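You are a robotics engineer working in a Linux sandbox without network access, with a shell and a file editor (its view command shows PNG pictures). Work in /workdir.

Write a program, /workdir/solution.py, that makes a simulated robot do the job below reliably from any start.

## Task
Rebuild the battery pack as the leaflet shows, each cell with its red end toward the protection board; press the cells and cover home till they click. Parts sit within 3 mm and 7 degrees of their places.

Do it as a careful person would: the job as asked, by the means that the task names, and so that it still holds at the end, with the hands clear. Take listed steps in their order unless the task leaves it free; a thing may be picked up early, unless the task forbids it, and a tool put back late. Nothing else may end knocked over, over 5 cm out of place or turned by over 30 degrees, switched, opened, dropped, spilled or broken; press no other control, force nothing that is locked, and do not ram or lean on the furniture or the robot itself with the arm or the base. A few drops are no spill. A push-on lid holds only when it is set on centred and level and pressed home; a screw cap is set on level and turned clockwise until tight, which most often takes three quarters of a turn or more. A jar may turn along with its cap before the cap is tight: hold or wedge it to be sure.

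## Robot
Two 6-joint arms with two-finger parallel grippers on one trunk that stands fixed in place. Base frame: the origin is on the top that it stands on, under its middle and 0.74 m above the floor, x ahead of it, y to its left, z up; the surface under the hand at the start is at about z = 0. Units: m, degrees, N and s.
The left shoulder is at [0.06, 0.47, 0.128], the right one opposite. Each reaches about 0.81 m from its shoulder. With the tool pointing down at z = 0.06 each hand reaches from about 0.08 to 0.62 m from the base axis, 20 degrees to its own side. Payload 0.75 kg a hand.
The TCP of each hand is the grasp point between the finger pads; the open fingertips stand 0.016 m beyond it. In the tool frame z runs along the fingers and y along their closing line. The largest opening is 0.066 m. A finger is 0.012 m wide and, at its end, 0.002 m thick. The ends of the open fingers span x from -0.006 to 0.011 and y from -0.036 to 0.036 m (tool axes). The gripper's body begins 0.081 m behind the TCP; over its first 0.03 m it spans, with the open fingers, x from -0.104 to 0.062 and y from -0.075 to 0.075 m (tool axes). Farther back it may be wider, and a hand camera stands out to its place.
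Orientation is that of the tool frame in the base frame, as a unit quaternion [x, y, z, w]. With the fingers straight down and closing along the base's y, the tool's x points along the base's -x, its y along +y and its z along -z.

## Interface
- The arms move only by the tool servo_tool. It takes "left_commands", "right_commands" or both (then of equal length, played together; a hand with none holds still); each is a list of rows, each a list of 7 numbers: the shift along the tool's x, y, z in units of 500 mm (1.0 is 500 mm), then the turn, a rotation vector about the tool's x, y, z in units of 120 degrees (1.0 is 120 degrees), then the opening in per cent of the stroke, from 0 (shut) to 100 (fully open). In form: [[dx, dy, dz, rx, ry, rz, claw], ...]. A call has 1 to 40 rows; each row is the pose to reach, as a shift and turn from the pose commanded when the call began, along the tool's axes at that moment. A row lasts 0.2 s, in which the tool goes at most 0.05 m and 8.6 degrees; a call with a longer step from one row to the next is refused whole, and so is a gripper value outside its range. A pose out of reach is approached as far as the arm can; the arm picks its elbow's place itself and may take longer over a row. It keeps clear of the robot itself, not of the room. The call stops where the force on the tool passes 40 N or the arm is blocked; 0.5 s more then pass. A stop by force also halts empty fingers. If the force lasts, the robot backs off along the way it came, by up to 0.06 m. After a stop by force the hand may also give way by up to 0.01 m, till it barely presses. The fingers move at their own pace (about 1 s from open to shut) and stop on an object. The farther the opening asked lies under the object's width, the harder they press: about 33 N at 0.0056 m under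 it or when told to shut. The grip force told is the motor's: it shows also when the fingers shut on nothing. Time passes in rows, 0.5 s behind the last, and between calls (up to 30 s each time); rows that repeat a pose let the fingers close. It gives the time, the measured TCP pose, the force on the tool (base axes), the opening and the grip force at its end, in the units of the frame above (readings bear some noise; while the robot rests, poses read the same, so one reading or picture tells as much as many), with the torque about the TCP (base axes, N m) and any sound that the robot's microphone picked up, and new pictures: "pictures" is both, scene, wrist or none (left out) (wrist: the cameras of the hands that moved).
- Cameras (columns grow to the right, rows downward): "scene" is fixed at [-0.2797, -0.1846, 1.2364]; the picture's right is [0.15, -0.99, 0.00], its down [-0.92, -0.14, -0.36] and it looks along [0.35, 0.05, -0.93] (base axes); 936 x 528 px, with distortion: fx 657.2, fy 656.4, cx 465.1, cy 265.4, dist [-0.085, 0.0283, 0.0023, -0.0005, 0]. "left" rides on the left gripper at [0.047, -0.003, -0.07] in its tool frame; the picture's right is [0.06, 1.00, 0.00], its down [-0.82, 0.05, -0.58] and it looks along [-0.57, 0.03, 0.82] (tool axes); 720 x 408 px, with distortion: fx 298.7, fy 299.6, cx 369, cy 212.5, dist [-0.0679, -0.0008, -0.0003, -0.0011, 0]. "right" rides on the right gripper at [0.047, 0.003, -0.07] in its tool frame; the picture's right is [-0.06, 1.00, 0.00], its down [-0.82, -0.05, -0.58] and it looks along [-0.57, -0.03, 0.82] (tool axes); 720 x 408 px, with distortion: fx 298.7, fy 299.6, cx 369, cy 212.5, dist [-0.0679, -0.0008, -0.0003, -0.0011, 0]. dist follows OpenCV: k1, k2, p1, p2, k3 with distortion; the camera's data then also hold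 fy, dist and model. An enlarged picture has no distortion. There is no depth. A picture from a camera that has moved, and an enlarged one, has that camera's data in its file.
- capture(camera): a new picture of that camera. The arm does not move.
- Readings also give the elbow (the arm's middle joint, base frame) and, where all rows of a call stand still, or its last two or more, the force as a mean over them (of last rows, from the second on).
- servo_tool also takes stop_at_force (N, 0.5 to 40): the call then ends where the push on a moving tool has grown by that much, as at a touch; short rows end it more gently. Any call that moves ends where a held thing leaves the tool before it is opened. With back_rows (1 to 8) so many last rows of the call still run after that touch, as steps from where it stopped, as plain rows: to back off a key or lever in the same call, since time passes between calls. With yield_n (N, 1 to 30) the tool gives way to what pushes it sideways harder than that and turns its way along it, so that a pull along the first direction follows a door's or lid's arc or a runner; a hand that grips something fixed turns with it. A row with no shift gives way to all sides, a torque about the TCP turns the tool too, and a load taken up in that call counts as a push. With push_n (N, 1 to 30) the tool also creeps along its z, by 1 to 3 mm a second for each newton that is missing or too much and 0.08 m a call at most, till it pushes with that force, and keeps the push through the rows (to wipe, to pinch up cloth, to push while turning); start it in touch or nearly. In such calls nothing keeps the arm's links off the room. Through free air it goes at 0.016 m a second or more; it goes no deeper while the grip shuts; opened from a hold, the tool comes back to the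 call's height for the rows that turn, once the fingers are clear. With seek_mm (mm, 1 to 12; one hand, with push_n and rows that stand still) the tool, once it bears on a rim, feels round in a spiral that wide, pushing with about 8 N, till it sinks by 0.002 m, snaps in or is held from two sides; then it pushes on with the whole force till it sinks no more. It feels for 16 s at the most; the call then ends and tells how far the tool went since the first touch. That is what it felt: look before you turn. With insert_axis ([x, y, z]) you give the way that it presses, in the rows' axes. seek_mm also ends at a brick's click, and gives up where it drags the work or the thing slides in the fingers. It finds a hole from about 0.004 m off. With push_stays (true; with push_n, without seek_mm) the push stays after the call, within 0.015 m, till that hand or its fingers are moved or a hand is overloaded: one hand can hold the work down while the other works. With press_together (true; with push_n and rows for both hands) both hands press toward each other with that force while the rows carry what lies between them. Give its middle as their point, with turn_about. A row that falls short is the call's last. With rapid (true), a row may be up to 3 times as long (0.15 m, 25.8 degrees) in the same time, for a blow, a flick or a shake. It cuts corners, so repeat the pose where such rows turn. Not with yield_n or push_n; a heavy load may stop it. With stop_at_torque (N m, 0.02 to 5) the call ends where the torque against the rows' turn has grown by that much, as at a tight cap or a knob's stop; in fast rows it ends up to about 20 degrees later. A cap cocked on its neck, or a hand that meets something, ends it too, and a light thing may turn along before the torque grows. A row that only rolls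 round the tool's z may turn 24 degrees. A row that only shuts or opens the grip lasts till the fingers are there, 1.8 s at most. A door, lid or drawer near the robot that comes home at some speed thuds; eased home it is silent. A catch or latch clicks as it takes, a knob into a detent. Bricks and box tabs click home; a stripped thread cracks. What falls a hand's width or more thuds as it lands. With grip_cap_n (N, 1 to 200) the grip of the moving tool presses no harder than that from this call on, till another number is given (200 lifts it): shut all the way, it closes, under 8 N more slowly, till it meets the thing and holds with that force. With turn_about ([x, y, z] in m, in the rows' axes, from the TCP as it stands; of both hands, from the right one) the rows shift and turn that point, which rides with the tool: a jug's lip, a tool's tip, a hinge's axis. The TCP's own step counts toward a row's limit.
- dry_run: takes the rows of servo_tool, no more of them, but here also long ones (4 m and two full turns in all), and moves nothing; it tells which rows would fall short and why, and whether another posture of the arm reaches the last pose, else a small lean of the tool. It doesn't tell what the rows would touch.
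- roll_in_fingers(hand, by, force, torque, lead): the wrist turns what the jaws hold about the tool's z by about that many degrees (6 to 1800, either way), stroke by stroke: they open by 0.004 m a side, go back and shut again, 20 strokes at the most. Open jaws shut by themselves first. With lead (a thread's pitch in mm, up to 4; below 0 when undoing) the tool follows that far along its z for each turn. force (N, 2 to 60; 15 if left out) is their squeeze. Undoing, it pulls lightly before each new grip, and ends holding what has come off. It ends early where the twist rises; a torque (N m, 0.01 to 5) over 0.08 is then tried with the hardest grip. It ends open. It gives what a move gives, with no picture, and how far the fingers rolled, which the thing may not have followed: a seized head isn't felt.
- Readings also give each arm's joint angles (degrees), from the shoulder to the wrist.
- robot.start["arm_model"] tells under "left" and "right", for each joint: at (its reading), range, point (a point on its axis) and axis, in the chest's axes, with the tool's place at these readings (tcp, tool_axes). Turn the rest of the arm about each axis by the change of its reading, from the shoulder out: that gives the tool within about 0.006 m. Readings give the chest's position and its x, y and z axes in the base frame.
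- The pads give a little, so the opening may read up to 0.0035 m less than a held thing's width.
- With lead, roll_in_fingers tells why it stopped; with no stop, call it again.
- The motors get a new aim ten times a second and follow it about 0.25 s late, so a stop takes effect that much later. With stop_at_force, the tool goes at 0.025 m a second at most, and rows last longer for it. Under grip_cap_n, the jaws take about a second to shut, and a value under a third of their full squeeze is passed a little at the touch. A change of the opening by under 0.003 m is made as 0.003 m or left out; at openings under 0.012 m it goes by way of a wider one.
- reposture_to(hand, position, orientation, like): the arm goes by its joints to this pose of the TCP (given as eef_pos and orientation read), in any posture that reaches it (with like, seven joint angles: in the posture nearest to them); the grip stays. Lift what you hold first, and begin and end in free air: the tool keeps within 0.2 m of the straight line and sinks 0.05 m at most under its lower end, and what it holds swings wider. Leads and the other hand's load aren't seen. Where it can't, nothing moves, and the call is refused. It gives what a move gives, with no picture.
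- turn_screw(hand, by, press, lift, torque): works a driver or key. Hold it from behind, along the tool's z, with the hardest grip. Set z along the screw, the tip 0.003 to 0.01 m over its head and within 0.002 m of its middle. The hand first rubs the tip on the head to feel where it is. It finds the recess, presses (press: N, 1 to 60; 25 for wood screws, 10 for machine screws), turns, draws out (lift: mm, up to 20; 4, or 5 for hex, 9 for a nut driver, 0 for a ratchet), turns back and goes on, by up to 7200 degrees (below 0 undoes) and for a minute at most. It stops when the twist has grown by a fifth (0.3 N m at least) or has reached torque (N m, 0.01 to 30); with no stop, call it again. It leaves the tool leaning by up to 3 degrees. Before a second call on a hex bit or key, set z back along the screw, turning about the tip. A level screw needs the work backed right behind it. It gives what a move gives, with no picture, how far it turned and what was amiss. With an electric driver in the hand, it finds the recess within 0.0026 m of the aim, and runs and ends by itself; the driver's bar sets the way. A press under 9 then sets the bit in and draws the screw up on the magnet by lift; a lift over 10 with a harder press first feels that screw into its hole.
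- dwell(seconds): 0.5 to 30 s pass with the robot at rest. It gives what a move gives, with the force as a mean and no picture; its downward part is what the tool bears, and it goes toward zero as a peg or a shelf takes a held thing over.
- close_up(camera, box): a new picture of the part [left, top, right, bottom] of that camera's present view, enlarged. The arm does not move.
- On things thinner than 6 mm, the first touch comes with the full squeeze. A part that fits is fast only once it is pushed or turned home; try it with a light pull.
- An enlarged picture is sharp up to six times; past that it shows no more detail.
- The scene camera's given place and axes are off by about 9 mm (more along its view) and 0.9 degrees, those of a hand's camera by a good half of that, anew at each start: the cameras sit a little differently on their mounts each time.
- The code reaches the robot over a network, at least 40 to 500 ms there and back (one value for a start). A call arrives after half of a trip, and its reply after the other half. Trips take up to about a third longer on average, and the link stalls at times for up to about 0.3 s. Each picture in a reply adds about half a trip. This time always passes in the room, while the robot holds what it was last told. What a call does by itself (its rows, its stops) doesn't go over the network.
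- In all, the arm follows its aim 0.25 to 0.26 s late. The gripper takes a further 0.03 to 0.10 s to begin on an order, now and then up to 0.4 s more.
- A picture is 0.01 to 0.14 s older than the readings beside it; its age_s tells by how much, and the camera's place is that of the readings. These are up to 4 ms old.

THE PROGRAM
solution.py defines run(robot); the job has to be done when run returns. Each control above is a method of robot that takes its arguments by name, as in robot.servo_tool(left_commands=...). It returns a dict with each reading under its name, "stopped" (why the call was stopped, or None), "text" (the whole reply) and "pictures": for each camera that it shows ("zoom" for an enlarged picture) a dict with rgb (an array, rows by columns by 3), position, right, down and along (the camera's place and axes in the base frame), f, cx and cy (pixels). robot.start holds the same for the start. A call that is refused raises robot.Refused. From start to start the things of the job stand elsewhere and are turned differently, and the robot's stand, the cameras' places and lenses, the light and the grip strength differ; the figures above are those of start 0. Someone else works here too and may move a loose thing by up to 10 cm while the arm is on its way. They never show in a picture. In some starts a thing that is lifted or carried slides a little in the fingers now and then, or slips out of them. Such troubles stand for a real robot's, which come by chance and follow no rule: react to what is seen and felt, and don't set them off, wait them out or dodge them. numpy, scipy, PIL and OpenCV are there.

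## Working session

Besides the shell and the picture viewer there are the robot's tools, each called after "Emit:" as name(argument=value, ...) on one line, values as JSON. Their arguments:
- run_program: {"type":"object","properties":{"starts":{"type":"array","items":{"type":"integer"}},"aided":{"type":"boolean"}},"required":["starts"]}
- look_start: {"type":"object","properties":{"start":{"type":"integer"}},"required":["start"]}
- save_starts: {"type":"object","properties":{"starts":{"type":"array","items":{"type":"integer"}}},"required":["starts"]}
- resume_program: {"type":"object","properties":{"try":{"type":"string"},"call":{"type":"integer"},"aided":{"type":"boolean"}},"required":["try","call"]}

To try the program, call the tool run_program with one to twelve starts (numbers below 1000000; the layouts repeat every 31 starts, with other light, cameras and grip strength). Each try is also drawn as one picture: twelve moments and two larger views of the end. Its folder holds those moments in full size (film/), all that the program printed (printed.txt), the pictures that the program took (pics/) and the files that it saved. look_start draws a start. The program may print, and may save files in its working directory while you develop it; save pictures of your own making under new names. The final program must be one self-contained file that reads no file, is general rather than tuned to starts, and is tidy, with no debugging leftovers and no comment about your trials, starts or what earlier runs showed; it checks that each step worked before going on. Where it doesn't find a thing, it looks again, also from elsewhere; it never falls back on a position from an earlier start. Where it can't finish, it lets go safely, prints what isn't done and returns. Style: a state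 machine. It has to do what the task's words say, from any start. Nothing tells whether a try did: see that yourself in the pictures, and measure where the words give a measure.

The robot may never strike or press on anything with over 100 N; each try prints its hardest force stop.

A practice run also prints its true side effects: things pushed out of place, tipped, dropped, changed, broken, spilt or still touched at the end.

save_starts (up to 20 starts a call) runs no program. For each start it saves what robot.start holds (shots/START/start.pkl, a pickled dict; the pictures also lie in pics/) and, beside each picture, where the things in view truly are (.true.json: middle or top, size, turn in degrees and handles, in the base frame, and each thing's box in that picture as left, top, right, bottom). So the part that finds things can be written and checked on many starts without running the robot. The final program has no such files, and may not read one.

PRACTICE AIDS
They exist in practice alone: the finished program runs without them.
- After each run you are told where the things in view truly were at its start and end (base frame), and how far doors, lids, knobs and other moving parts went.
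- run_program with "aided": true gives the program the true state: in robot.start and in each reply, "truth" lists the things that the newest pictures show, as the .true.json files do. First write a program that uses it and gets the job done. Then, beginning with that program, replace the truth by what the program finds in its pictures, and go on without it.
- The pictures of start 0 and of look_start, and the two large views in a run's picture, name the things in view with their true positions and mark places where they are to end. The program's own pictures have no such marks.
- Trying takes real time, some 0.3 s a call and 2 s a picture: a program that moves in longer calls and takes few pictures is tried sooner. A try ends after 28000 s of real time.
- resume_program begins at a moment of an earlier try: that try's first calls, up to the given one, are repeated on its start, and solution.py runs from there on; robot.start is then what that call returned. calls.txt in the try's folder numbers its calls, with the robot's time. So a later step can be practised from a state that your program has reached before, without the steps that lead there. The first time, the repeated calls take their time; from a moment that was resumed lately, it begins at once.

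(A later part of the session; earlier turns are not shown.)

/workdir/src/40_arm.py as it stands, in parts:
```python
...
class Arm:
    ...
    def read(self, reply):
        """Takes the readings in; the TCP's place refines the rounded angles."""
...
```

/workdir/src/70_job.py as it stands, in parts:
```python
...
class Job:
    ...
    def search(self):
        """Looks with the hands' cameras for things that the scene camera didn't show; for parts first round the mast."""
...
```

View /workdir/runs/031_start420015/film.png

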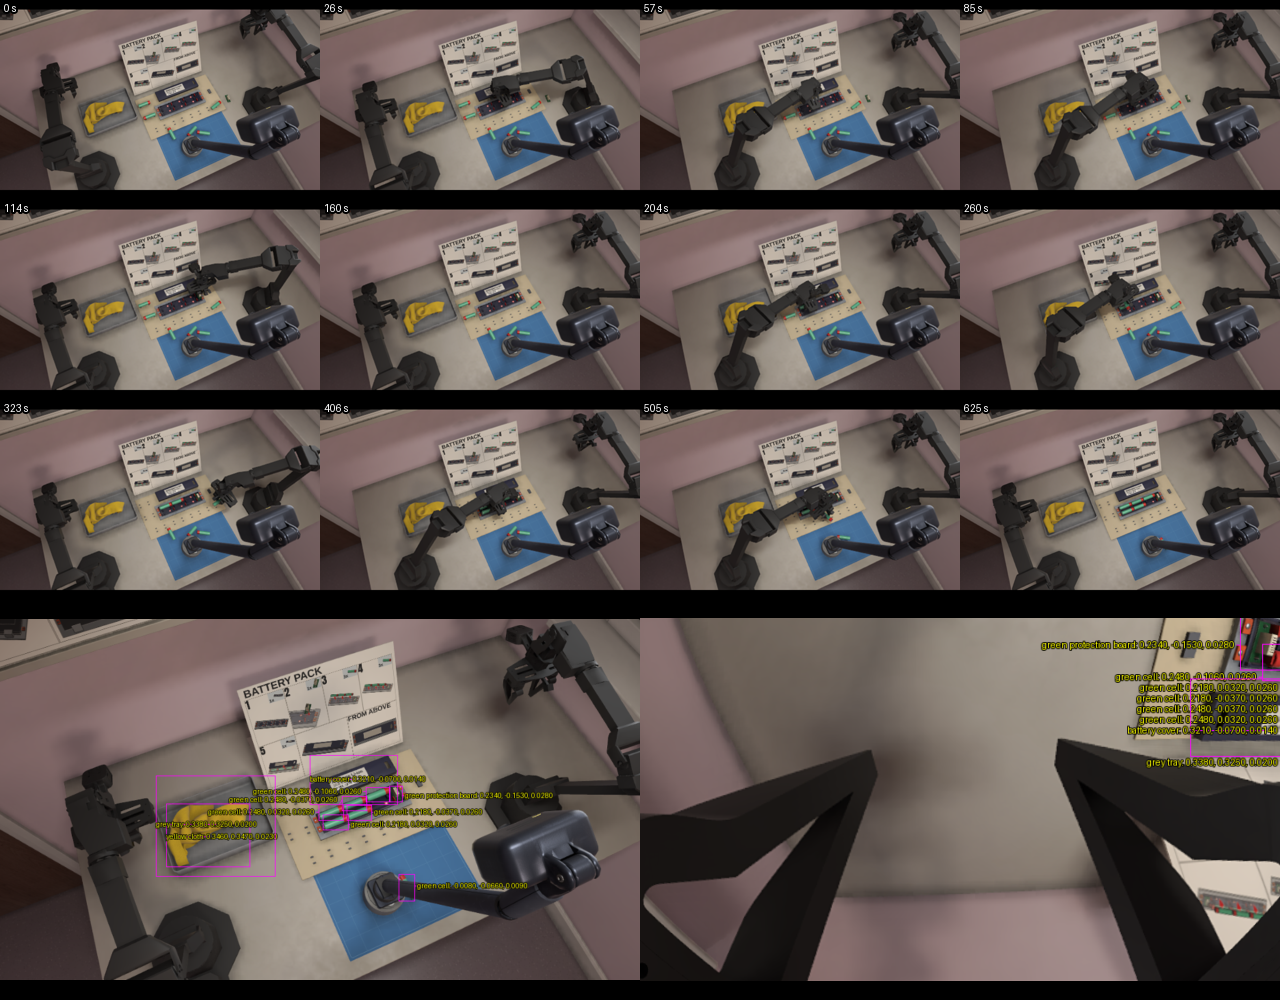

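```bash
cd /workdir/dev; cat > graspstat.py <<'E'
import glob,re,sys
for f in sorted(glob.glob('/workdir/runs/%s_*/log.txt'%sys.argv[1])):
    if '024_start700045' in f: continue
    S=re.split(r'\n> ',open(f).read()); kind=None
    for k,s in enumerate(S):
        m=re.search(r'plan (protection|cell|cover).*twist (\S+)',s)
        if m: kind,tw=m.groups()
        if s.startswith('grasp') and kind=='cell':
            p=re.findall(r'plan \w+ (\S+) \((\S+) (\S+) (\S+)\|t(\d+)\)',S[k-1])[-1]
            part=re.findall(r'refine_part (\(.*?\))',S[k-1])[-1]
            g=re.findall(r'glide \w+ (\(.*?\)) (\[.*?\]) (\[.*?\])',s); gr=re.findall(r'grip True 0 (\S+) (\(.*?\))',s)
            h=re.findall(r'refine_held \((\S+) \S+ (\S+)\|y\S+ p(\S+)',S[k+1])
            ok=S[k+1][:5]+'>'+S[k+2][:3]
            if int(p[4])>=int(sys.argv[2]) or ok!='carry>lay':
                print(f.split('/')[-2].replace('_start',':').ljust(10),'cost',p[0].rjust(5),'t'+p[4],'tw',tw,part.split('|')[0][1:].ljust(19),'z',p[3],g[1][1].ljust(17),g[1][2].ljust(19),'rel' if len(g)>3 else '   ',gr[0][0] if gr else '-',gr[0][1].split()[-1] if gr else '-',*(h[0] if h else ()),ok)
E
python graspstat.py '0[23][014-9]' 24 | grep -v "^02[01]"
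```

```text
024:50026  cost  5.60 t25 tw 0 44.4 -196.0 9.1     z 5.5 [1.  0.5 1.2]     [ 2.7 -2.   7.5]    rel 16.90 7.1|t25) 3.3 13.9 -6.6 carry>lay
024:70     cost  0.90 t0 tw 0 -180.0 -1.3 15.0    z 8.0 [-0.3 -0.5  1. ]  [1.5 0.  2.5]           16.80 7.5|t0) carry>rec
024:91     cost  5.42 t24 tw 0 149.5 -82.4 14.1    z 10.4 [0.  2.9 0.5]     [1.7 0.8 4.6]           17.20 10.6|t24) 3.5 11.5 -1.1 carry>lay
024:91     cost  1.86 t13 tw 0 -51.1 -82.4 14.1    z 8.3 [1.3 0.5 0.7]     [ 0.6 -1.   3.1]        17.20 8.4|t13) carry>rec
025:310000 cost  6.28 t30 tw 0 -125.6 -160.7 9.6   z 6.1 [-0.3  1.9  1.9]  [ 2.9 -0.3  8.4]    rel 17.00 8.5|t30) 4.1 14.4 1.0 carry>lay
025:310000 cost  6.33 t30 tw 0 136.8 -205.4 9.1    z 5.6 [0.2 0.3 1.3]     [ 2.  -0.9  6.3]        17.00 5.9|t30) 0.5 14.8 -1.0 carry>rec
025:310005 cost  1.69 t12 tw 0 36.1 -116.3 14.1    z 8.2 [-0.6  0.6  1. ]  [0.9 0.5 2. ]           17.00 8.5|t12) 0.9 12.3 1.9 carry>rec
025:310028 cost  6.47 t30 tw 0 -26.9 -206.6 9.8    z 6.3 [-1.   2.   1.6]  [1.9 2.2 7.3]           17.00 5.7|t30) 3.0 12.1 -0.7 carry>lay
026:310008 cost -7.34 t29 tw -40 -148.3 -82.9 14.4   z 10.0 [-0.3 -1.   0.7]  [0.2 2.1 2.9]           17.10 9.9|t29) 11.7 14.6 28.6 carry>lay
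026:310008 cost -7.67 t28 tw -40 111.2 -83.9 14.2    z 9.8 [ 0.2 -0.2  0.7]  [1.4 0.9 3.1]           16.80 10.0|t28) 3.4 10.9 -28.8 carry>lay
026:310008 cost -7.34 t29 tw 40 172.9 -117.7 14.1   z 9.7 [-0.4  0.7  0.2]  [1.4 1.5 3. ]           16.80 9.1|t29) 4.5 11.8 34.1 carry>lay
026:310008 cost -7.61 t28 tw 40 -71.4 -114.8 14.1   z 9.7 [-0.1  3.2  3.8]  [0.8 1.2 2.2]           17.10 8.6|t28) 2.3 9.5 -34.4 carry>lay
026:310008 cost -7.99 t26 tw 40 -180.5 -1.9 15.0    z 10.5 [0.7 0.9 2.1]     [ 0.6 -0.8  4.9]    rel 16.80 13.2|t26) 5.9 12.3 22.8 carry>lay
026:310008 cost -7.83 t29 tw 40 -182.0 83.7 15.3    z 10.0 [-0.7  1.7  1.8]  [-5.3 -9.5  0.3]        16.80 11.3|t29) 3.5 8.5 -27.0 carry>lay
026:310012 cost -7.49 t25 tw -40 -142.4 -114.0 14.4  z 10.8 [-2.4  0.  -0.1]  [-1.4  7.4  5.8]        17.00 9.4|t24) 0.9 9.2 17.1 carry>lay
026:310012 cost -7.55 t12 tw 40 56.2 16.9 32.7      z 25.8 [2.2 0.4 1.8]     [ 0.7 -0.6  2. ]        38.90 25.1|t12) choos>app
026:310012 cost -9.22 t15 tw 40 52.0 9.4 33.9       z 27.1 [0.9 0.6 1.7]     [ 4.2  8.5 -2. ]        25.00 27.4|t15) choos>app
026:310012 cost -6.40 t28 tw -40 54.7 14.0 34.6      z 28.4 [0.3 1.7 1.3]     [-3.3  7.   0.7]        25.80 27.9|t28) choos>app
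026:310012 cost -6.69 t27 tw -40 52.3 13.1 33.2      z 26.9 [ 1.1  0.1 -1.8]  [-3.5 -5.   1.6]        25.80 26.9|t26) choos>app
026:310012 cost -5.87 t33 tw -40 54.3 10.8 34.8      z 28.9 [ 0.4 -1.2 -1.9]  [-0.3 -1.   1.9]        27.50 28.3|t33) choos>app
026:310012 cost -4.66 t25 tw 40 53.1 11.5 33.6      z 27.2 [ 1.1  1.5 -0.1]  [-1.9 -3.3  1.4]        16.80 26.3|t25) -4.2 11.6 -30.6 carry>lay
026:310012 cost -6.37 t29 tw 40 -164.5 91.5 14.1    z 9.7 [ 1.9 -0.6  0.5]  [ 0.7 -2.7  3.4]        17.00 9.2|t29) -0.6 10.2 32.0 carry>lay
026:310012 cost -6.97 t24 tw -40 -50.6 -73.5 15.4    z 11.7 [-1.5  1.1  2.5]  [-2.2  6.6  3.9]    rel - - choos>app
026:310012 cost -8.21 t26 tw 40 -177.7 14.5 14.6    z 10.1 [-1.5 -0.4  1.1]  [0.5 2.7 7.4]       rel 17.00 13.5|t26) 6.8 12.0 -21.3 carry>lay
026:310012 cost -7.97 t28 tw -40 148.4 -82.4 15.0    z 9.7 [0.6 0.8 1.2]     [0.6 1.  1.7]           17.00 9.7|t28) -1.5 10.3 -28.9 carry>lay
026:310012 cost -6.53 t32 tw -40 1.2 -191.7 10.0     z 4.9 [ 0.9  2.1 -0.1]  [-2.3  5.3  1.5]        17.00 4.4|t33) 4.7 8.4 32.5 carry>lay
027:310009 cost  2.06 t6 tw 0 -168.0 -1.5 14.1    z 9.1 [ 1.9  1.2 -0.1]  [ 1.2 -1.1  2.1]        16.80 10.7|t7) carry>rec
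027:310009 cost  1.06 t6 tw 0 -88.5 3.3 34.0      z 27.0 [-3.2  1.8  8.2]  [-0.6  0.5  2.1]        - - choos>app
027:310009 cost  1.08 t6 tw 0 -148.3 -83.8 14.1   z 7.1 [1.2 0.5 0. ]     [ 0.4 -0.9  3.7]        16.80 6.8|t7) carry>rec
027:310014 cost  0.83 t1 tw 0 -52.2 -81.7 14.1    z 7.1 [-1.   0.8  1.4]  [-0.8  0.7  2.2]        17.00 7.3|t1) carry>rec
027:310014 cost  3.24 t3 tw 0 25.9 -82.4 14.1     z 10.1 [-0.2  0.5  0.2]  [1.2 0.9 2.4]           17.00 9.3|t3) carry>rec
028:310008 cost  1.29 t6 tw 0 110.6 -83.7 14.1    z 8.1 [-1.   0.7  1. ]  [ 0.6 -0.6  1.9]        17.10 8.5|t6) carry>rec
028:310008 cost  3.02 t19 tw 0 -68.7 -115.9 14.4   z 9.7 [0.3 0.2 1.3]     [0.2 1.  6.2]       rel 16.80 11.3|t20) carry>rec
028:310008 cost  7.26 t31 tw 0 -41.5 -152.0 10.2   z 6.8 [-2.6  2.3  2.1]  [1.1 7.5 7.4]       rel 16.80 10.0|t31) 4.4 16.5 -7.8 carry>lay
028:310009 cost 11.13 t24 tw 0 -54.6 -122.5 13.0   z 7.5 [-0.   1.1 -1. ]  [0.1 2.2 1.9]           16.80 7.7|t24) 1.6 9.7 -31.4 carry>lay
028:310011 cost  0.63 t5 tw 0 -82.1 15.5 32.8     z 25.8 [-2.   3.  11.2]  [1.2 0.8 2.3]           - - choos>app
028:310011 cost 11.74 t34 tw 0 130.4 -213.9 9.1    z 7.4 [-0.3  2.7  0.8]  [ 4.  -1.   9.6]    rel 16.90 8.4|t34) 9.8 18.0 16.6 carry>lay
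028:310012 cost  4.30 t24 tw 0 8.0 -197.2 10.3     z 4.8 [0.4 3.3 2.7]     [ 1.4 -0.2  2.6]        17.00 5.5|t24) 3.4 11.1 0.0 carry>lay
029:420000 cost  5.29 t24 tw 0 7.3 -197.4 9.8      z 5.2 [0.2 1.9 2.1]     [ 2.1 -1.2  6.6]        16.90 5.6|t24) 11.5 10.8 -1.2 carry>lay
029:420003 cost 11.45 t28 tw 0 -16.9 -113.9 14.1   z 8.8 [ 1.   0.1 -0.8]  [ 1.1 -0.7  2.3]        17.00 7.6|t28) 2.8 9.0 -33.9 carry>lay
029:420003 cost  7.23 t30 tw 0 -88.8 -134.1 9.3    z 5.8 [0.3 4.9 5.9]     [ 7.7  2.7 18. ]        - - choos>app
029:420003 cost 11.05 t37 tw 0 -133.9 -169.1 9.3   z 7.7 [-0.2  1.   1.3]  [3.6 0.9 8. ]       rel 16.80 9.4|t37) 2.0 17.1 7.4 carry>lay
029:420006 cost  3.10 t16 tw 0 94.6 -101.0 14.1    z 7.4 [0.  2.8 1.3]     [ 0.7 -0.7  2. ]        17.00 7.3|t16) carry>rec
029:420006 cost  6.10 t26 tw 0 61.1 -143.0 11.8    z 6.2 [0.9 0.2 1.6]     [-1.   5.2  3.1]        16.80 6.2|t26) 11.4 11.4 -14.9 carry>lay
029:420007 cost  3.72 t24 tw 0 -57.1 -160.1 10.2   z 4.8 [1.2 3.9 2.3]     [ 2.4  2.1 11.7]    rel 16.90 9.3|t24) 5.9 15.4 0.7 carry>lay
029:420009 cost  0.82 t1 tw 0 -172.8 72.8 14.1    z 7.1 [ 0.7 -0.5  2.2]  [ 0.9 -0.7  8.5]    rel 17.00 9.6|t1) carry>rec
029:420011 cost  1.15 t10 tw 0 -175.0 97.0 14.1    z 7.2 [1.9 1.8 2.6]     [0.7 0.  1.9]           16.80 7.1|t10) carry>rec
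029:420011 cost  6.00 t25 tw 0 44.8 -195.9 9.1     z 5.5 [0.9 1.9 0.7]     [ 2.7 -2.7  8.5]    rel 16.80 6.6|t25) carry>rec
031:420013 cost  5.69 t25 tw 0 -141.9 -167.1 9.2   z 5.5 [0.2 2.5 0.9]     [1.9 0.3 5.4]           16.80 5.4|t26) 11.6 13.4 8.6 carry>lay
031:420013 cost  9.83 t36 tw 0 88.7 -213.8 9.1     z 6.7 [0.6 2.7 2. ]     [  3.7 -15.2  13.8] rel 16.80 9.1|t36) 4.4 16.7 -0.3 carry>lay
031:420015 cost  9.27 t36 tw 0 39.3 -189.6 9.1     z 6.7 [2.  1.4 1.9]     [ 1.2 -9.4  8.9]    rel 16.80 9.5|t36) carry>rec
031:420015 cost  6.98 t30 tw 0 -10.6 -160.7 10.6   z 6.3 [-0.6  2.8  2.7]  [1.5 3.1 8.3]       rel 16.80 10.0|t30) 1.6 16.1 -1.5 carry>lay
031:420015 cost 20.66 t42 tw 0 28.6 -211.6 9.1     z 8.4 [1.4 1.  1.2]     [ 2.9 -4.8  7.8]    rel 0.00 14.9|t43) choos>app
031:420015 cost 30.46 t48 tw 0 23.4 -222.4 9.1     z 9.1 [1.3 2.3 1.4]     [ 1.4 -7.4  6.3]    rel 16.00 11.4|t48) carry>rec
031:420016 cost  6.37 t30 tw 0 -27.7 -207.0 9.8    z 6.3 [ 0.4 -1.2  1.6]  [0.7 0.2 4.4]           16.90 6.1|t30) 2.7 13.0 -1.5 carry>lay
031:420017 cost  6.35 t24 tw 0 150.3 -82.4 14.1    z 10.4 [-1.   1.9  1. ]  [-0.4 -0.3  2.9]        16.90 10.7|t24) 3.2 11.4 -2.3 carry>lay
031:420017 cost 31.10 t48 tw 0 6.7 -186.7 9.4      z 9.4 [-2.2  1.   1.6]  [2.6 6.6 6.4]       rel 0.00 12.7|t48) choos>app
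031:420017 cost 46.16 t48 tw 0 11.3 -195.1 9.1     z 9.8 [-0.7  1.2  1.6]  [3.3 0.  7.1]           16.70 10.2|t49) -21.3 22.3 6.9 carry>lay
031:420018 cost 10.26 t31 tw 0 -136.0 -134.7 9.1   z 7.4 [-0.3  3.6  5.1]  [ 4.6  4.2 12.8]    rel 0.00 17.7|t31) choos>app
031:420018 cost 14.02 t34 tw 0 -135.8 -138.4 9.1   z 7.5 [-1.8  0.6  1.3]  [ 1.7  9.8 10.9]    rel 16.80 9.3|t34) -4.5 18.2 -16.0 carry>lay
031:420018 cost  6.02 t25 tw 0 -49.9 -81.7 14.5    z 10.9 [-0.9  0.9  1. ]  [1.3 2.5 5.9]           16.90 11.4|t25) 3.0 12.4 -7.6 carry>lay
031:420018 cost  7.48 t25 tw 0 42.2 -112.3 14.1    z 11.3 [-0.1  1.5  1.1]  [ 2.3 -1.5  6.8]        16.90 11.0|t25) 11.5 13.3 8.0 carry>lay
031:420019 cost  7.48 t30 tw 0 -124.9 -161.5 9.1   z 5.8 [0.1 2.5 2.4]     [ 2.7 -0.5  5.5]    rel 17.00 8.7|t30) 12.4 15.6 -0.0 carry>lay
031:420019 cost  6.44 t30 tw 0 135.6 -205.2 9.6    z 6.2 [-1.5  1.5  1.6]  [2.2 0.4 5. ]       rel 17.00 8.5|t30) 1.7 15.3 -0.0 carry>lay
```

```bash
cd /workdir; ls; wc -l src/*; cat dev/build.sh
```

```text
dev
pics
runs
shots
solution.py
src
src_bak27
src_bak29
start0
    7 src/00_head.py
  150 src/10_geom.py
   85 src/15_shapes.py
  247 src/20_vision.py
   74 src/30_kin.py
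  217 src/40_arm.py
  319 src/50_plan.py
  129 src/60_sight.py
  488 src/70_job.py
 1716 total
#!/bin/bash
# build.sh [final | EXTRA python line]
cd /workdir
if [ "$1" = final ]; then cat src/*.py > solution.py; else (cat src/*.py dev/debug.py; echo "$1") > solution.py; fi
python -c "import ast;ast.parse(open('/workdir/solution.py').read())" && python -m pyflakes solution.py 2>/dev/null | head
```

```bash
cd /workdir; cat src/00_head.py src/10_geom.py src/15_shapes.py src/30_kin.py src/40_arm.py
```

```text
from itertools import chain, product

import cv2
import numpy as np
from scipy import ndimage
from scipy.optimize import least_squares, linear_sum_assignment
from scipy.spatial.transform import Rotation
# ---------------------------------------------------------------- poses (millimetres, 4 x 4)

EX, EY, EZ = np.eye(3)
DEGREES = np.array([1] * 3 + [np.pi / 180] * 3)  # turns a shift and a turn in degrees into a step


def unit(v):
    return np.asarray(v, float) / (np.linalg.norm(v) + 1e-12)


def rot(vector):
    """Rotation matrix of a rotation vector in radians."""
    return cv2.Rodrigues(np.asarray(vector, float).reshape(3, 1))[0]


def turn(axis, degrees):
    return rot(unit(axis) * np.radians(degrees))


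def rotvec(matrix):
    return Rotation.from_matrix(matrix).as_rotvec()


def pose(place=(0, 0, 0), axes=None):
    T = np.eye(4)
    T[:3, 3] = place
    if axes is not None:
        T[:3, :3] = axes
    return T


def inv(T):
    return pose(-T[:3, :3].T @ T[:3, 3], T[:3, :3].T)


def move(T, points):
    return np.asarray(points, float) @ T[:3, :3].T + T[:3, 3]


def step(six):
    """Pose of a shift (mm) and a rotation vector (radians)."""
    return pose(six[:3], rot(six[3:]))


def unstep(T):
    return np.r_[T[:3, 3], rotvec(T[:3, :3])]


def gap(A, B):
    """Distance in mm and angle in degrees between two poses."""
    d = unstep(inv(A) @ B)
    return np.linalg.norm(d[:3]), np.degrees(np.linalg.norm(d[3:]))


def blend(A, B, share):
    axes = A[:3, :3] @ rot(share * rotvec(A[:3, :3].T @ B[:3, :3]))
    return pose(A[:3, 3] + share * (B[:3, 3] - A[:3, 3]), axes)


def raised(T, height):
    return pose((0, 0, height)) @ T


def heading(direction):
    return np.degrees(np.arctan2(direction[1], direction[0]))


def flattened(T):
    """What a pose has of a shift and a turn on the table."""
    return pose((*T[:2, 3], 0), turn(EZ, heading(T[:3, 0])))


def squared(matrix):
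    u, _, v = np.linalg.svd(matrix)
    return u @ v


class Solid:
    """A convex body made of rings of corners. 'tint' names the colour measure that is higher inside its outline."""

    def __init__(self, rings, tint=None, only_top=False, hollow=False):
        self.rings = rings = np.array(rings, float)
        self.tint, self.only_top, self.hollow = tint, only_top, hollow
        self.corners = rings.reshape(-1, 3)
        self.middle = self.corners.mean(0)
        along = np.roll(rings[:-1], -1, 1) - rings[:-1]
        cap = np.cross(along[0, 0], along[0, 1])
        normals = np.vstack([cap, *np.cross(along, rings[1:] - rings[:-1]), cap])
        normals /= np.linalg.norm(normals, axis=1, keepdims=True)
        anchors = np.vstack([rings[0, 0], *rings[:-1], rings[-1, 0]])
        normals *= np.sign(((anchors - self.middle) * normals).sum(1))[:, None]
        self.normals, self.offsets = normals, (normals * anchors).sum(1)

    def at(self, T):
        return Solid(move(T, self.rings), self.tint, self.only_top, self.hollow)

    def all_edges(self):
        """Pairs of corner numbers: those round each ring, then those from ring to ring."""
        number = np.arange(len(self.corners)).reshape(self.rings.shape[:2])
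        return np.vstack([np.c_[number.ravel(), np.roll(number, -1, 1).ravel()],
                          np.c_[number[:-1].ravel(), number[1:].ravel()]])

    def edges(self, eye):
        """The edges that make the outline seen from a point."""
        front = self.normals @ eye > self.offsets
        sides = front[1:-1].reshape(len(self.rings) - 1, -1)
        bands = np.vstack([np.full_like(sides[0], front[0]), sides, np.full_like(sides[0], front[-1])])
        round_about, lengthwise = bands[1:] != bands[:-1], sides != np.roll(sides, 1, 1)
        if self.only_top:
            round_about[:-1], round_about[-1], lengthwise[:] = False, front[-1], False
        return self.all_edges()[np.r_[round_about.ravel(), lengthwise.ravel()]]

    def hides(self, eye, points, margin=0.0):
        """Whether the lines of sight from the eye to the points pass through the body."""
        room = self.offsets + margin - self.normals @ eye
        rate = (points - eye) @ self.normals.T
        rate[np.abs(rate) < 1e-9] = 1e-9
        cut = room / rate
        enter = np.where(rate < 0, cut, 0.0).max(1)
        leave = np.where(rate > 0, cut, 1.0).min(1)
        return (enter < leave) & (enter < 0.995)

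    def depth(self, points):
        """How far outside (above zero) or inside (below zero) the points lie."""
        return (points @ self.normals.T - self.offsets).max(-1)


def rectangle(x, y, z):
    return [(x[0], y[0], z), (x[1], y[0], z), (x[1], y[1], z), (x[0], y[1], z)]


def block(x, y, z, tint=None, only_top=False, hollow=False):
    return Solid([rectangle(x, y, height) for height in z], tint, only_top, hollow)


def span(middle, size):
    return middle - size / 2, middle + size / 2


def rod(profile, tint=None, sides=36):
    """A turned body along x, from pairs of x and radius."""
    a = np.linspace(0, 2 * np.pi, sides, endpoint=False)
    return Solid([np.c_[np.full(sides, x), r * np.cos(a), r * np.sin(a)] for x, r in profile], tint)


def post(x, y, z, radius, tint=None, only_top=False, sides=20):
    """A cylinder along z."""
    a = np.linspace(0, 2 * np.pi, sides, endpoint=False)
    return Solid([np.c_[x + radius * np.cos(a), y + radius * np.sin(a), np.full(sides, end)] for end in z],
                 tint, only_top)


# ---------------------------------------------------------------- the shapes of things
# The work frame is the shell's: x toward the protection board's pegs, y toward the leaflet, z up from the table.

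SIDES = (-1, 1)
SLOT_X = (56.0, -13.0, -82.0)
ROW_Y = 15.0
CRADLES = ((-150, -82), (-50, -82), (50, -82), (150, -82), (-180, 0), (-180, 75))

CELL = [rod([(-32.5, 8.25), (-31.5, 9.25), (20.5, 9.25)], "green"), rod([(20.5, 9.25), (31.5, 9.25), (32.5, 8.25)], "red")]
PCB = [block((-21.95, 21.95), (-8.92, 8.92), (0, 1.6), "green"),
       Solid([rectangle((-x, x), (-y, y), z) for x, y, z in ((11.07, 4.48, 1.6), (11.07, 4.48, 18.85), (10.2, 3.6, 19.75))],
             "cream"),
       *[post(side * 17.5, 0, (1.6, 1.7), 2.36, "red", True) for side in SIDES]]
COVER = [Solid([rectangle((-x, x), (-y, y), z) for x, y, z in ((121, 28.9, 0), (121, 28.9, 16.5), (120.5, 27.4, 18))],
               "dark"),
         block((-70.8, 40.6), (-19.3, 19.3), (18, 18.1), "light", True)]

BOARD_TOP = 5.0
KIT_BOARD = block((-220, 220), (-120, 120), (-20, BOARD_TOP), "beige", True)
JIG = [block((-136, 136), (-41.8, 41.8), (5, 14.1), "grey", True),
       block((-121.2, 121.2), (-28.7, 28.7), (14.1, 19.1), "dark", hollow=True),
       *[block(sorted((a * 121, a * 132.2)), span(b * 14.1, 15.8), (14.1, 17.7), "red") for a in SIDES for b in SIDES]]
MARKS = [block(span(x + 13.1, 9.5), span(side * ROW_Y, 9.5), (16.8, 16.9), "red", True)
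         for x in SLOT_X for side in SIDES]
CONTACTS = [block(span(x + 34.6, 3.3), span(side * ROW_Y, 13.4), (16.9, 31), "red") for x in SLOT_X for side in SIDES]
SHELL = JIG + MARKS + CONTACTS
UPRIGHTS = [*CONTACTS, block((-118.2, -115), (-22, 22), (17, 32)),
            *[block(span(x + side * 23, 7), y, (17, 28.5)) for x in SLOT_X for side in SIDES
              for y in ((-28, -24.3), (-5.7, 5.7), (24.3, 28))]]
GROUND = [block((-900, 900), (-900, 900), (-50, 0)), KIT_BOARD, JIG[0], block((-133, 133), (-29, 29), (5, 19.1)),
          block(span(185, 12), span(10, 26), (0, 11)),
          *[block(span(x + a * 24, 6), span(y + b * 8.7, 4), (0, 9.5)) for x, y in CRADLES for a in SIDES for b in SIDES]]

LEAFLET = [Solid([rectangle((-211, 211), (y, 193), z) for y, z in ((0, 0), (150, 265))])]
LEAFLET_ZONE = [Solid([rectangle((-320, 320), (y, 350), z) for y, z in ((135, 0), (285, 265))])]  # till it is found
LEAFLET_FACE = [Solid([rectangle((-211, 211), (y, y + 2), z) for y, z in ((2, 2), (151, 263.5))], "light")]
TRAY = [block((-133.5, 133.5), (-93.5, 93.5), (0, 40), "bluish"), block((-125, 105), (-80, 85), (40, 55))]

# In the robot's base frame: the camera mast with its foot, and the feet of both arms.
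ROBOT = [post(0, 0, (0, 45), 52), post(0, 0, (45, 900), 35),
         *[post(60, side * 470, (0, top), radius) for side in SIDES for top, radius in ((70, 105), (220, 65))]]

# In the tool's frame.
TIP = np.array([3.0, 0.0, 16.0])  # midway between the fingertips
STROKE = 66.0
DOWN = np.diag([-1.0, 1.0, -1.0])


def finger_ring(side, opening, up):
    """The four corners of a finger at some height over its tip."""
    back, front, inner, outer = [np.interp(up, (0, 30, 78), sizes) for sizes in (
        (-5, -15.7, -36), (5, 10.87, 25), (-0.05, 2.97, 1), (1.5, 15.34, 48))]
    inner, outer = side * (opening / 2 + inner), side * (opening / 2 + outer)
    return TIP + [(back, inner, -up), (front, inner, -up), (front, outer, -up), (back, outer, -up)]


def fingers(opening):
    """The ends of both fingers, then their roots, which only hide things."""
    ends = [Solid([finger_ring(side, opening, up) for up in (0, 30)], "dark") for side in SIDES]
    roots = [Solid([finger_ring(side, opening, 32) + (0, 0, 6), finger_ring(side, opening, 78)]) for side in SIDES]
    return ends + roots


def hand_points(opening):
    """Points on the skin of the fingers, the camera, the gripper and the wrist, from the fingertips up."""
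    rings = np.array([finger_ring(side, opening, up) for up in (0, 4, 8, 13, 19, 26, 35, 48, 62) for side in SIDES])
    middles = (rings + np.roll(rings, 1, 1))[6:] / 2
    rail = product((-36, 0, 32), (-75, -50, 50, 75), (-81, -111))
    bracket = product((-104, -70), (-24, 0, 24), (-81, -135))
    camera = product((30, 64), (-24, 24), (-55, -111))
    return np.vstack([*rings, *middles, *rail, *bracket, *camera, post(0, 0, (-230, -160), 50, sides=8).corners])


def fingertip_points(*openings):
    """Points over the ends of the fingers at some openings, with a margin to their sides."""
    across = [side * opening / 2 for side in SIDES for opening in openings]
    return TIP + list(product(np.linspace(-7, 7, 4), across, [0]))


def hand(tip, yaw, pitch=0.0, lean=0.0):
    """The tool's pose with the fingertips at a place: pitched about their closing line, leaning across it."""
    axes = turn(EZ, yaw) @ turn(EX, lean) @ turn(EY, pitch) @ DOWN
    return pose(np.array(tip, float) - axes @ TIP, axes)
# ---------------------------------------------------------------- arm kinematics

MOVING = [0, 1, 3, 4, 5, 6]
WAIST_LIMIT = 76.4  # beyond it the arm would meet the robot's body
ELBOW_LIMIT = 18.0  # below it the arm is stretched
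MARGINS = np.array([0.7, 3, 4, 5, 2.5, 4])  # degrees that each joint is to keep from its ends


def spin(axis, angles):
    """Rotation matrices about one axis, for any array of angles in radians."""
    cross = np.cross(np.eye(3), axis)
    angles = np.asarray(angles)[..., None, None]
    return np.eye(3) + np.sin(angles) * cross + (1 - np.cos(angles)) * (cross @ cross)


def apply(matrices, vectors):
    return np.einsum("...ij,...j->...i", matrices, vectors)


def angle_about(axis, u, v):
    return np.arctan2(np.cross(u, v) @ axis, (u * v).sum(-1) - (u @ axis) * (v @ axis))


class Chain:
    """The six joints of an arm, as the robot's model tells them. Angles in degrees, places in the base frame."""

    def __init__(self, model, start):
        chest = pose(np.array(start["chest position"]) * 1000, squared(np.array(start["chest axes"], float).T))
        self.zero = np.array(model["at"], float)[MOVING]
        self.limits = np.array(model["range"], float)[MOVING]
        self.limits[0], self.limits[2, 0] = (-WAIST_LIMIT, WAIST_LIMIT), ELBOW_LIMIT
        self.points = move(chest, np.array(model["point"])[MOVING] * 1000)
        self.axes = np.array([chest[:3, :3] @ unit(model["axis"][k]) for k in MOVING])
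        self.tool = chest @ pose(np.array(model["tcp"]) * 1000, squared(np.array(model["tool_axes"], float).T))

    def at(self, q):
        """The tool's poses for any array of joint angles."""
        angles = np.radians(q - self.zero)
        T = np.tile(self.tool, angles.shape[:-1] + (1, 1))
        for k in reversed(range(6)):
            T[..., :3, 3] -= self.points[k]
            T[..., :3, :] = spin(self.axes[k], angles[..., k]) @ T[..., :3, :]
            T[..., :3, 3] += self.points[k]
        return T

    def jacobian(self, q):
        """The tool's shift (mm) and turn (radians) per degree of each joint."""
        here, *there = self.at(q + np.vstack([np.zeros(6), 0.1 * np.eye(6)]))
        return 10 * np.array([np.r_[T[:3, 3] - here[:3, 3], rotvec(T[:3, :3] @ here[:3, :3].T)] for T in there]).T

    def solve(self, T):
        """Joint angles for any array of tool poses, whatever their limits; not a number where out of reach."""
        a, (_, shoulder, elbow, _, wrist, _) = self.axes, self.points
        whole = T @ inv(self.tool)
        aim = apply(whole[..., :3, :3], wrist) + whole[..., :3, 3] - shoulder
        upper, lower = elbow - shoulder, wrist - elbow
        waist = angle_about(a[0], upper + lower, aim)
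        aim = apply(spin(a[0], -waist), aim)
        cosine = ((aim ** 2).sum(-1) - upper @ upper - lower @ lower) / (2 * np.sqrt((upper @ upper) * (lower @ lower)))
        bent = angle_about(a[2], upper, lower)
        bend = np.sign(bent) * np.arccos(np.where(np.abs(cosine) < 1, cosine, np.nan)) - bent
        lift = angle_about(a[1], upper + apply(spin(a[2], bend), lower), aim)
        rest = spin(a[2], -bend) @ spin(a[1], -lift) @ spin(a[0], -waist) @ whole[..., :3, :3]
        pointing, cocked = apply(rest, a[5]), angle_about(a[4], a[3], a[5])
        pitch = np.sign(cocked) * np.arccos(np.clip(pointing @ a[3], -1, 1)) - cocked
        twist = angle_about(a[3], apply(spin(a[4], pitch), a[5]), pointing)
        roll = angle_about(a[5], a[4], apply(spin(a[4], -pitch) @ spin(a[3], -twist) @ rest, a[4]))
        q = self.zero + np.degrees(np.stack([waist, lift, bend, twist, pitch, roll], -1))
        return (q + 180) % 360 - 180

    def room(self, q):
        """How many margins are left to the nearest joint's end; below zero also where out of reach."""
        left = np.minimum(q - self.limits[:, 0], self.limits[:, 1] - q)
        return np.nan_to_num((left / MARGINS).min(-1), nan=-90.0)


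# ---------------------------------------------------------------- moving an arm with soft, sticky joints

ROW_UNITS = np.array([1 / 500] * 3 + [np.degrees(1) / 120] * 3)
PLAY = np.array([0.23, 0.62, 0.24, 0.12, 0.1, 0.25])  # degrees by which friction keeps each joint behind its aim
STIFFNESS = np.array([43, 350, 340, 12, 40, 12])  # N m a radian
BEARING = 11.0  # newtons upward, more than friction makes: the tool bears on something


class Arm:
    """One arm. 'q' holds the joints' readings and 'aim' the angles commanded; true poses are in the work frame."""

    def __init__(self, robot, side):
        self.robot, self.side = robot, side
        self.sign = 1 if side == "right" else -1
        self.chain = Chain(robot.start["arm_model"][side], robot.start)
        self.base, self.offsets = np.eye(4), np.zeros(6)
        self.read(robot.start)
        self.told_mount = self.mount = inv(self.chain.at(self.q)) @ View.of(robot.start["pictures"][side]).told
        self.aim, self.way, self.play = self.chain.zero.copy(), np.zeros(6), PLAY.copy()
        self.opening = STROKE
        self.clicked = self.parked = False

    def read(self, reply):
        """Takes the readings in; the TCP's place refines the rounded angles."""
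        rounded = np.array(reply[f"{self.side}_joint angles"], float)[MOVING]
        J = self.chain.jacobian(rounded)[:3]
        miss = np.array(reply[f"{self.side}_eef_pos"]) * 1000 - self.chain.at(rounded)[:3, 3]
        self.q = rounded + J.T @ np.linalg.solve(J @ J.T + 3 * np.eye(3), miss)
        self.width = reply[f"{self.side}_gripper_width"] * 1000
        self.bearing = reply[f"{self.side}_ft_force"][2] > BEARING

    def tool(self, q=None):
        return self.base @ self.chain.at((self.q if q is None else q) + self.offsets)

    def camera(self):
        return self.tool() @ self.mount

    def solve(self, T):
        return self.chain.solve(inv(self.base) @ T) - self.offsets

    def rows(self, aims):
        here = inv(self.chain.at(self.aim))
        steps = np.array([unstep(here @ T) for T in self.chain.at(aims)])
        for last, this in zip(steps[:, 3:], steps[1:, 3:]):
            if (this - last) @ unit(this) > np.pi:  # a turn goes on past half a circle
                this -= 2 * np.pi * unit(this)
        return {f"{self.side}_commands": [[*map(float, six * ROW_UNITS), 100 * self.opening / STROKE] for six in steps]}

    def reaches(self, path):
        """Whether the robot would let the arm take a path of joint angles."""
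        aims = path[np.linspace(0, len(path) - 1, min(len(path), 40)).astype(int)] + self.aim - self.q
        return "short" not in self.robot.dry_run(**self.rows(aims))["text"]

    def send(self, aims):
        """Plays one row for each set of angles; tells whether all of them were played."""
        reply = self.robot.servo_tool(**self.rows(np.array(aims)))
        self.read(reply)
        self.clicked |= "snap" in reply["text"] or "click" in reply["text"]
        whole = not reply["stopped"] and "short" not in reply["text"]
        self.aim, self.way = (np.array(aims[-1]), self.way) if whole else (self.q, np.zeros(6))
        return whole

    def follow(self, path):
        """Leads the readings along a path of joint angles, crossing each joint's play wherever it turns back."""
        if not np.isfinite(path).all():
            return False
        lead, last, aims = self.aim - self.q, self.q, []
        for q in path:
            way = np.where(np.abs(q - last) > 0.06, np.sign(q - last), 0)
            lead = lead + np.where(way != 0, way - self.way, 0) * self.play
            self.way, last = np.where(way != 0, way, self.way), np.where(way != 0, q, last)
            aims.append(np.clip(last + lead, *self.chain.limits.T))
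        aims.append(aims[-1])
        return all(self.send(part) for part in np.array_split(aims, -(-len(aims) // 20)))

    def nudge(self, q):
        """A small step, from which the arm learns the play of the joints that turn back."""
        before, lead, way = self.q, self.aim - self.q, self.way
        whole = self.follow([q])
        turned = (self.way * way < 0) & whole
        felt = 0.47 * self.way * (self.aim - self.q - lead)
        felt = np.where(np.abs(self.q - before) > 0.12, felt, np.maximum(1.15 * felt, self.play))
        self.play = np.where(turned, np.clip(0.7 * self.play + 0.3 * felt, 0.5 * PLAY, 1.8 * PLAY), self.play)

    def correction(self, miss, care):
        """The step of waist, shoulder and elbow that promises the least miss; a joint that turns back is less sure."""
        J = care[:, None] * (self.base[:3, :3] @ self.chain.jacobian(self.q)[:3])
        best = (np.sum((care * miss) ** 2), np.zeros(6))
        for joints in ([0], [1], [2], [0, 1], [0, 2], [1, 2], [0, 1, 2]):
            change = np.zeros(6)
            change[joints] = np.linalg.lstsq(J[:, joints], care * miss, rcond=None)[0]
            scatter = np.where(change != 0, 0.055 + 0.2 * self.play * (change * self.way < 0), 0)
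            cost = np.sum((care * miss - J @ change) ** 2) + np.sum((J * scatter) ** 2)
            if cost < best[0] and np.abs(change[joints]).min() > 0.06:
                best = (cost, change)
        return best[1]

    def settle(self, T, across=0.8, height=1.2, angle=1.2, tries=6):
        """Corrects what friction and sag have left of the way to a nearby pose; tells whether it got there."""
        care = across / np.array([across, across, height])
        for attempt in range(tries + 1):
            miss, turned = move(T, TIP) - move(self.tool(), TIP), gap(self.tool(), T)[1]
            if np.linalg.norm(care * miss) < across and turned < angle:
                return True
            change = self.solve(T) - self.q if turned > angle else self.correction(miss, care)
            if attempt == tries or self.bearing or not 0 < np.abs(change).max() < 8:
                return False
            self.nudge(self.q + change)

    def above(self, T):
        """How far the fingertips have stayed above those of a pose."""
        return (move(self.tool(), TIP) - move(T, TIP))[2]

    def lead_for(self, load):
        """The lead of each joint, in degrees, that makes the tool press down with a force."""
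        J = self.chain.jacobian(self.q)
        return -load * J[2] * np.degrees(1) ** 2 / 1000 / STIFFNESS

    def push(self, forces, home):
        """Presses down with one force after the other, up to the first after a click that takes the fingertips below
        the height 'home', but only lightly while they stay far above it. Tells whether they got there."""
        touch, start = self.aim, self.tool()
        for force in forces:
            clicked = self.clicked
            sunk = self.solve(raised(start, (self.tool() - start)[2, 3])) - self.solve(start)
            whole = self.send(np.linspace(self.aim, touch + sunk + self.lead_for(force), 3)[[1, 2, 2]])
            left = move(self.tool(), TIP)[2] - home
            if (clicked and left < 0) or not whole or (force > 20 and left > 5):
                break
        self.send(np.linspace(self.aim, touch, 4)[1:])
        return left < 0

    def line(self, *poses, pace=8.0):
        """Joint angles along the straight ways through some poses."""
        steps = []
        for here, there in zip((self.tool(), *poses), poses):
            distance, angle = gap(here, there)
            count = int(max(distance / pace, angle / 4)) + 1
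            steps += [blend(here, there, share) for share in np.linspace(0, 1, count + 1)[1:]]
        return self.solve(np.array(steps))

    def glide(self, *poses, pace=8.0):
        return self.follow(self.line(*poses, pace=pace))

    def sweep(self, path):
        """Follows a long path in steps that fit a row, starting and ending gently."""
        poses = self.tool(path)
        gaps = np.array([gap(A, B) for A, B in zip(poses, poses[1:])])
        marks = np.r_[0, np.cumsum((gaps / (28, 6)).max(1) + 1e-6)]
        count = int(marks[-1]) + 1
        stops = np.r_[0.4, np.arange(1, count), count - 0.35, count - 0.1, count] * marks[-1] / count
        return self.follow(np.stack([np.interp(stops, marks, joint) for joint in path.T], 1))

    def grip(self, opening):
        self.opening = opening
        return self.send([self.aim] * 2)

    def look(self, points=None):
        """A picture of the hand's camera, enlarged to some points of the work frame if given."""
        return close_up(self.robot, self.side, None if points is None else move(inv(self.camera()), points))

    def blinds(self):
        """The fingers in the camera's frame."""
        return [solid.at(inv(self.mount)) for solid in fingers(self.width)]


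class Calibration:
    """Works out where the base stands, and each arm's joint offsets and camera mount, from what the hands see."""

    DOUBT = np.r_[15, 15, 0.5, 0.05, 0.05, 1.5, np.tile([2.0] * 6 + [4.0, 4.0, 9.0] + [0.5] * 3, 2)]
    FLOOR = np.diag((np.array([0.35] * 3 + [0.12] * 3) * DEGREES) ** 2)

    def __init__(self, arms, base):
        self.arms, self.base = arms, base
        self.sights, self.tips = [], {}
        self.x = np.zeros(len(self.DOUBT))
        self.adopt(self.x)

    def adopt(self, x):
        for arm, own in zip(self.arms, x[6:].reshape(2, 12)):
            arm.base = self.base @ step(x[:6] * DEGREES)
            arm.offsets, arm.mount = own[:6], arm.told_mount @ step(own[6:] * DEGREES)

    def rebase(self, T):
        self.base = T @ self.base
        self.adopt(self.x)

    def add(self, arm, fit):
        spread = np.linalg.inv(fit.firmness + 1e-4 * np.eye(6)) + self.FLOOR
        self.sights.append((arm, arm.q, inv(fit.T @ fit.hinge), fit.hinge, np.linalg.inv(np.linalg.cholesky(spread))))
        self.solve()

    def add_tip(self, arm, fit):
        if fit.good(self.tips[arm].support if arm in self.tips else 0.8):
            self.tips[arm] = fit
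            self.solve()

    def count(self, arm):
        return sum(sight[0] is arm for sight in self.sights)

    def sure(self, arm):
        """Whether an arm has had enough sights, its fingertips were seen well, and all of it agrees."""
        seen = self.count(arm) >= 5 and arm in self.tips and self.tips[arm].good(0.95)
        return seen and np.abs(self.misses(self.x)[len(self.x):]).max() < 4

    def misses(self, x):
        self.adopt(x)
        sights = [weight @ unstep(seen @ inv(arm.tool(q) @ arm.mount) @ hinge) for arm, q, seen, hinge, weight in self.sights]
        tips = [(move(inv(arm.mount), TIP) - move(fit.T, TIP)) / 0.15 for arm, fit in self.tips.items()]
        return np.concatenate([x / self.DOUBT, *sights, *tips])

    def solve(self):
        self.x = least_squares(self.misses, self.x, loss="soft_l1", f_scale=2.0, x_scale=self.DOUBT, max_nfev=15,
                               ftol=1e-4).x
        self.adopt(self.x)
```

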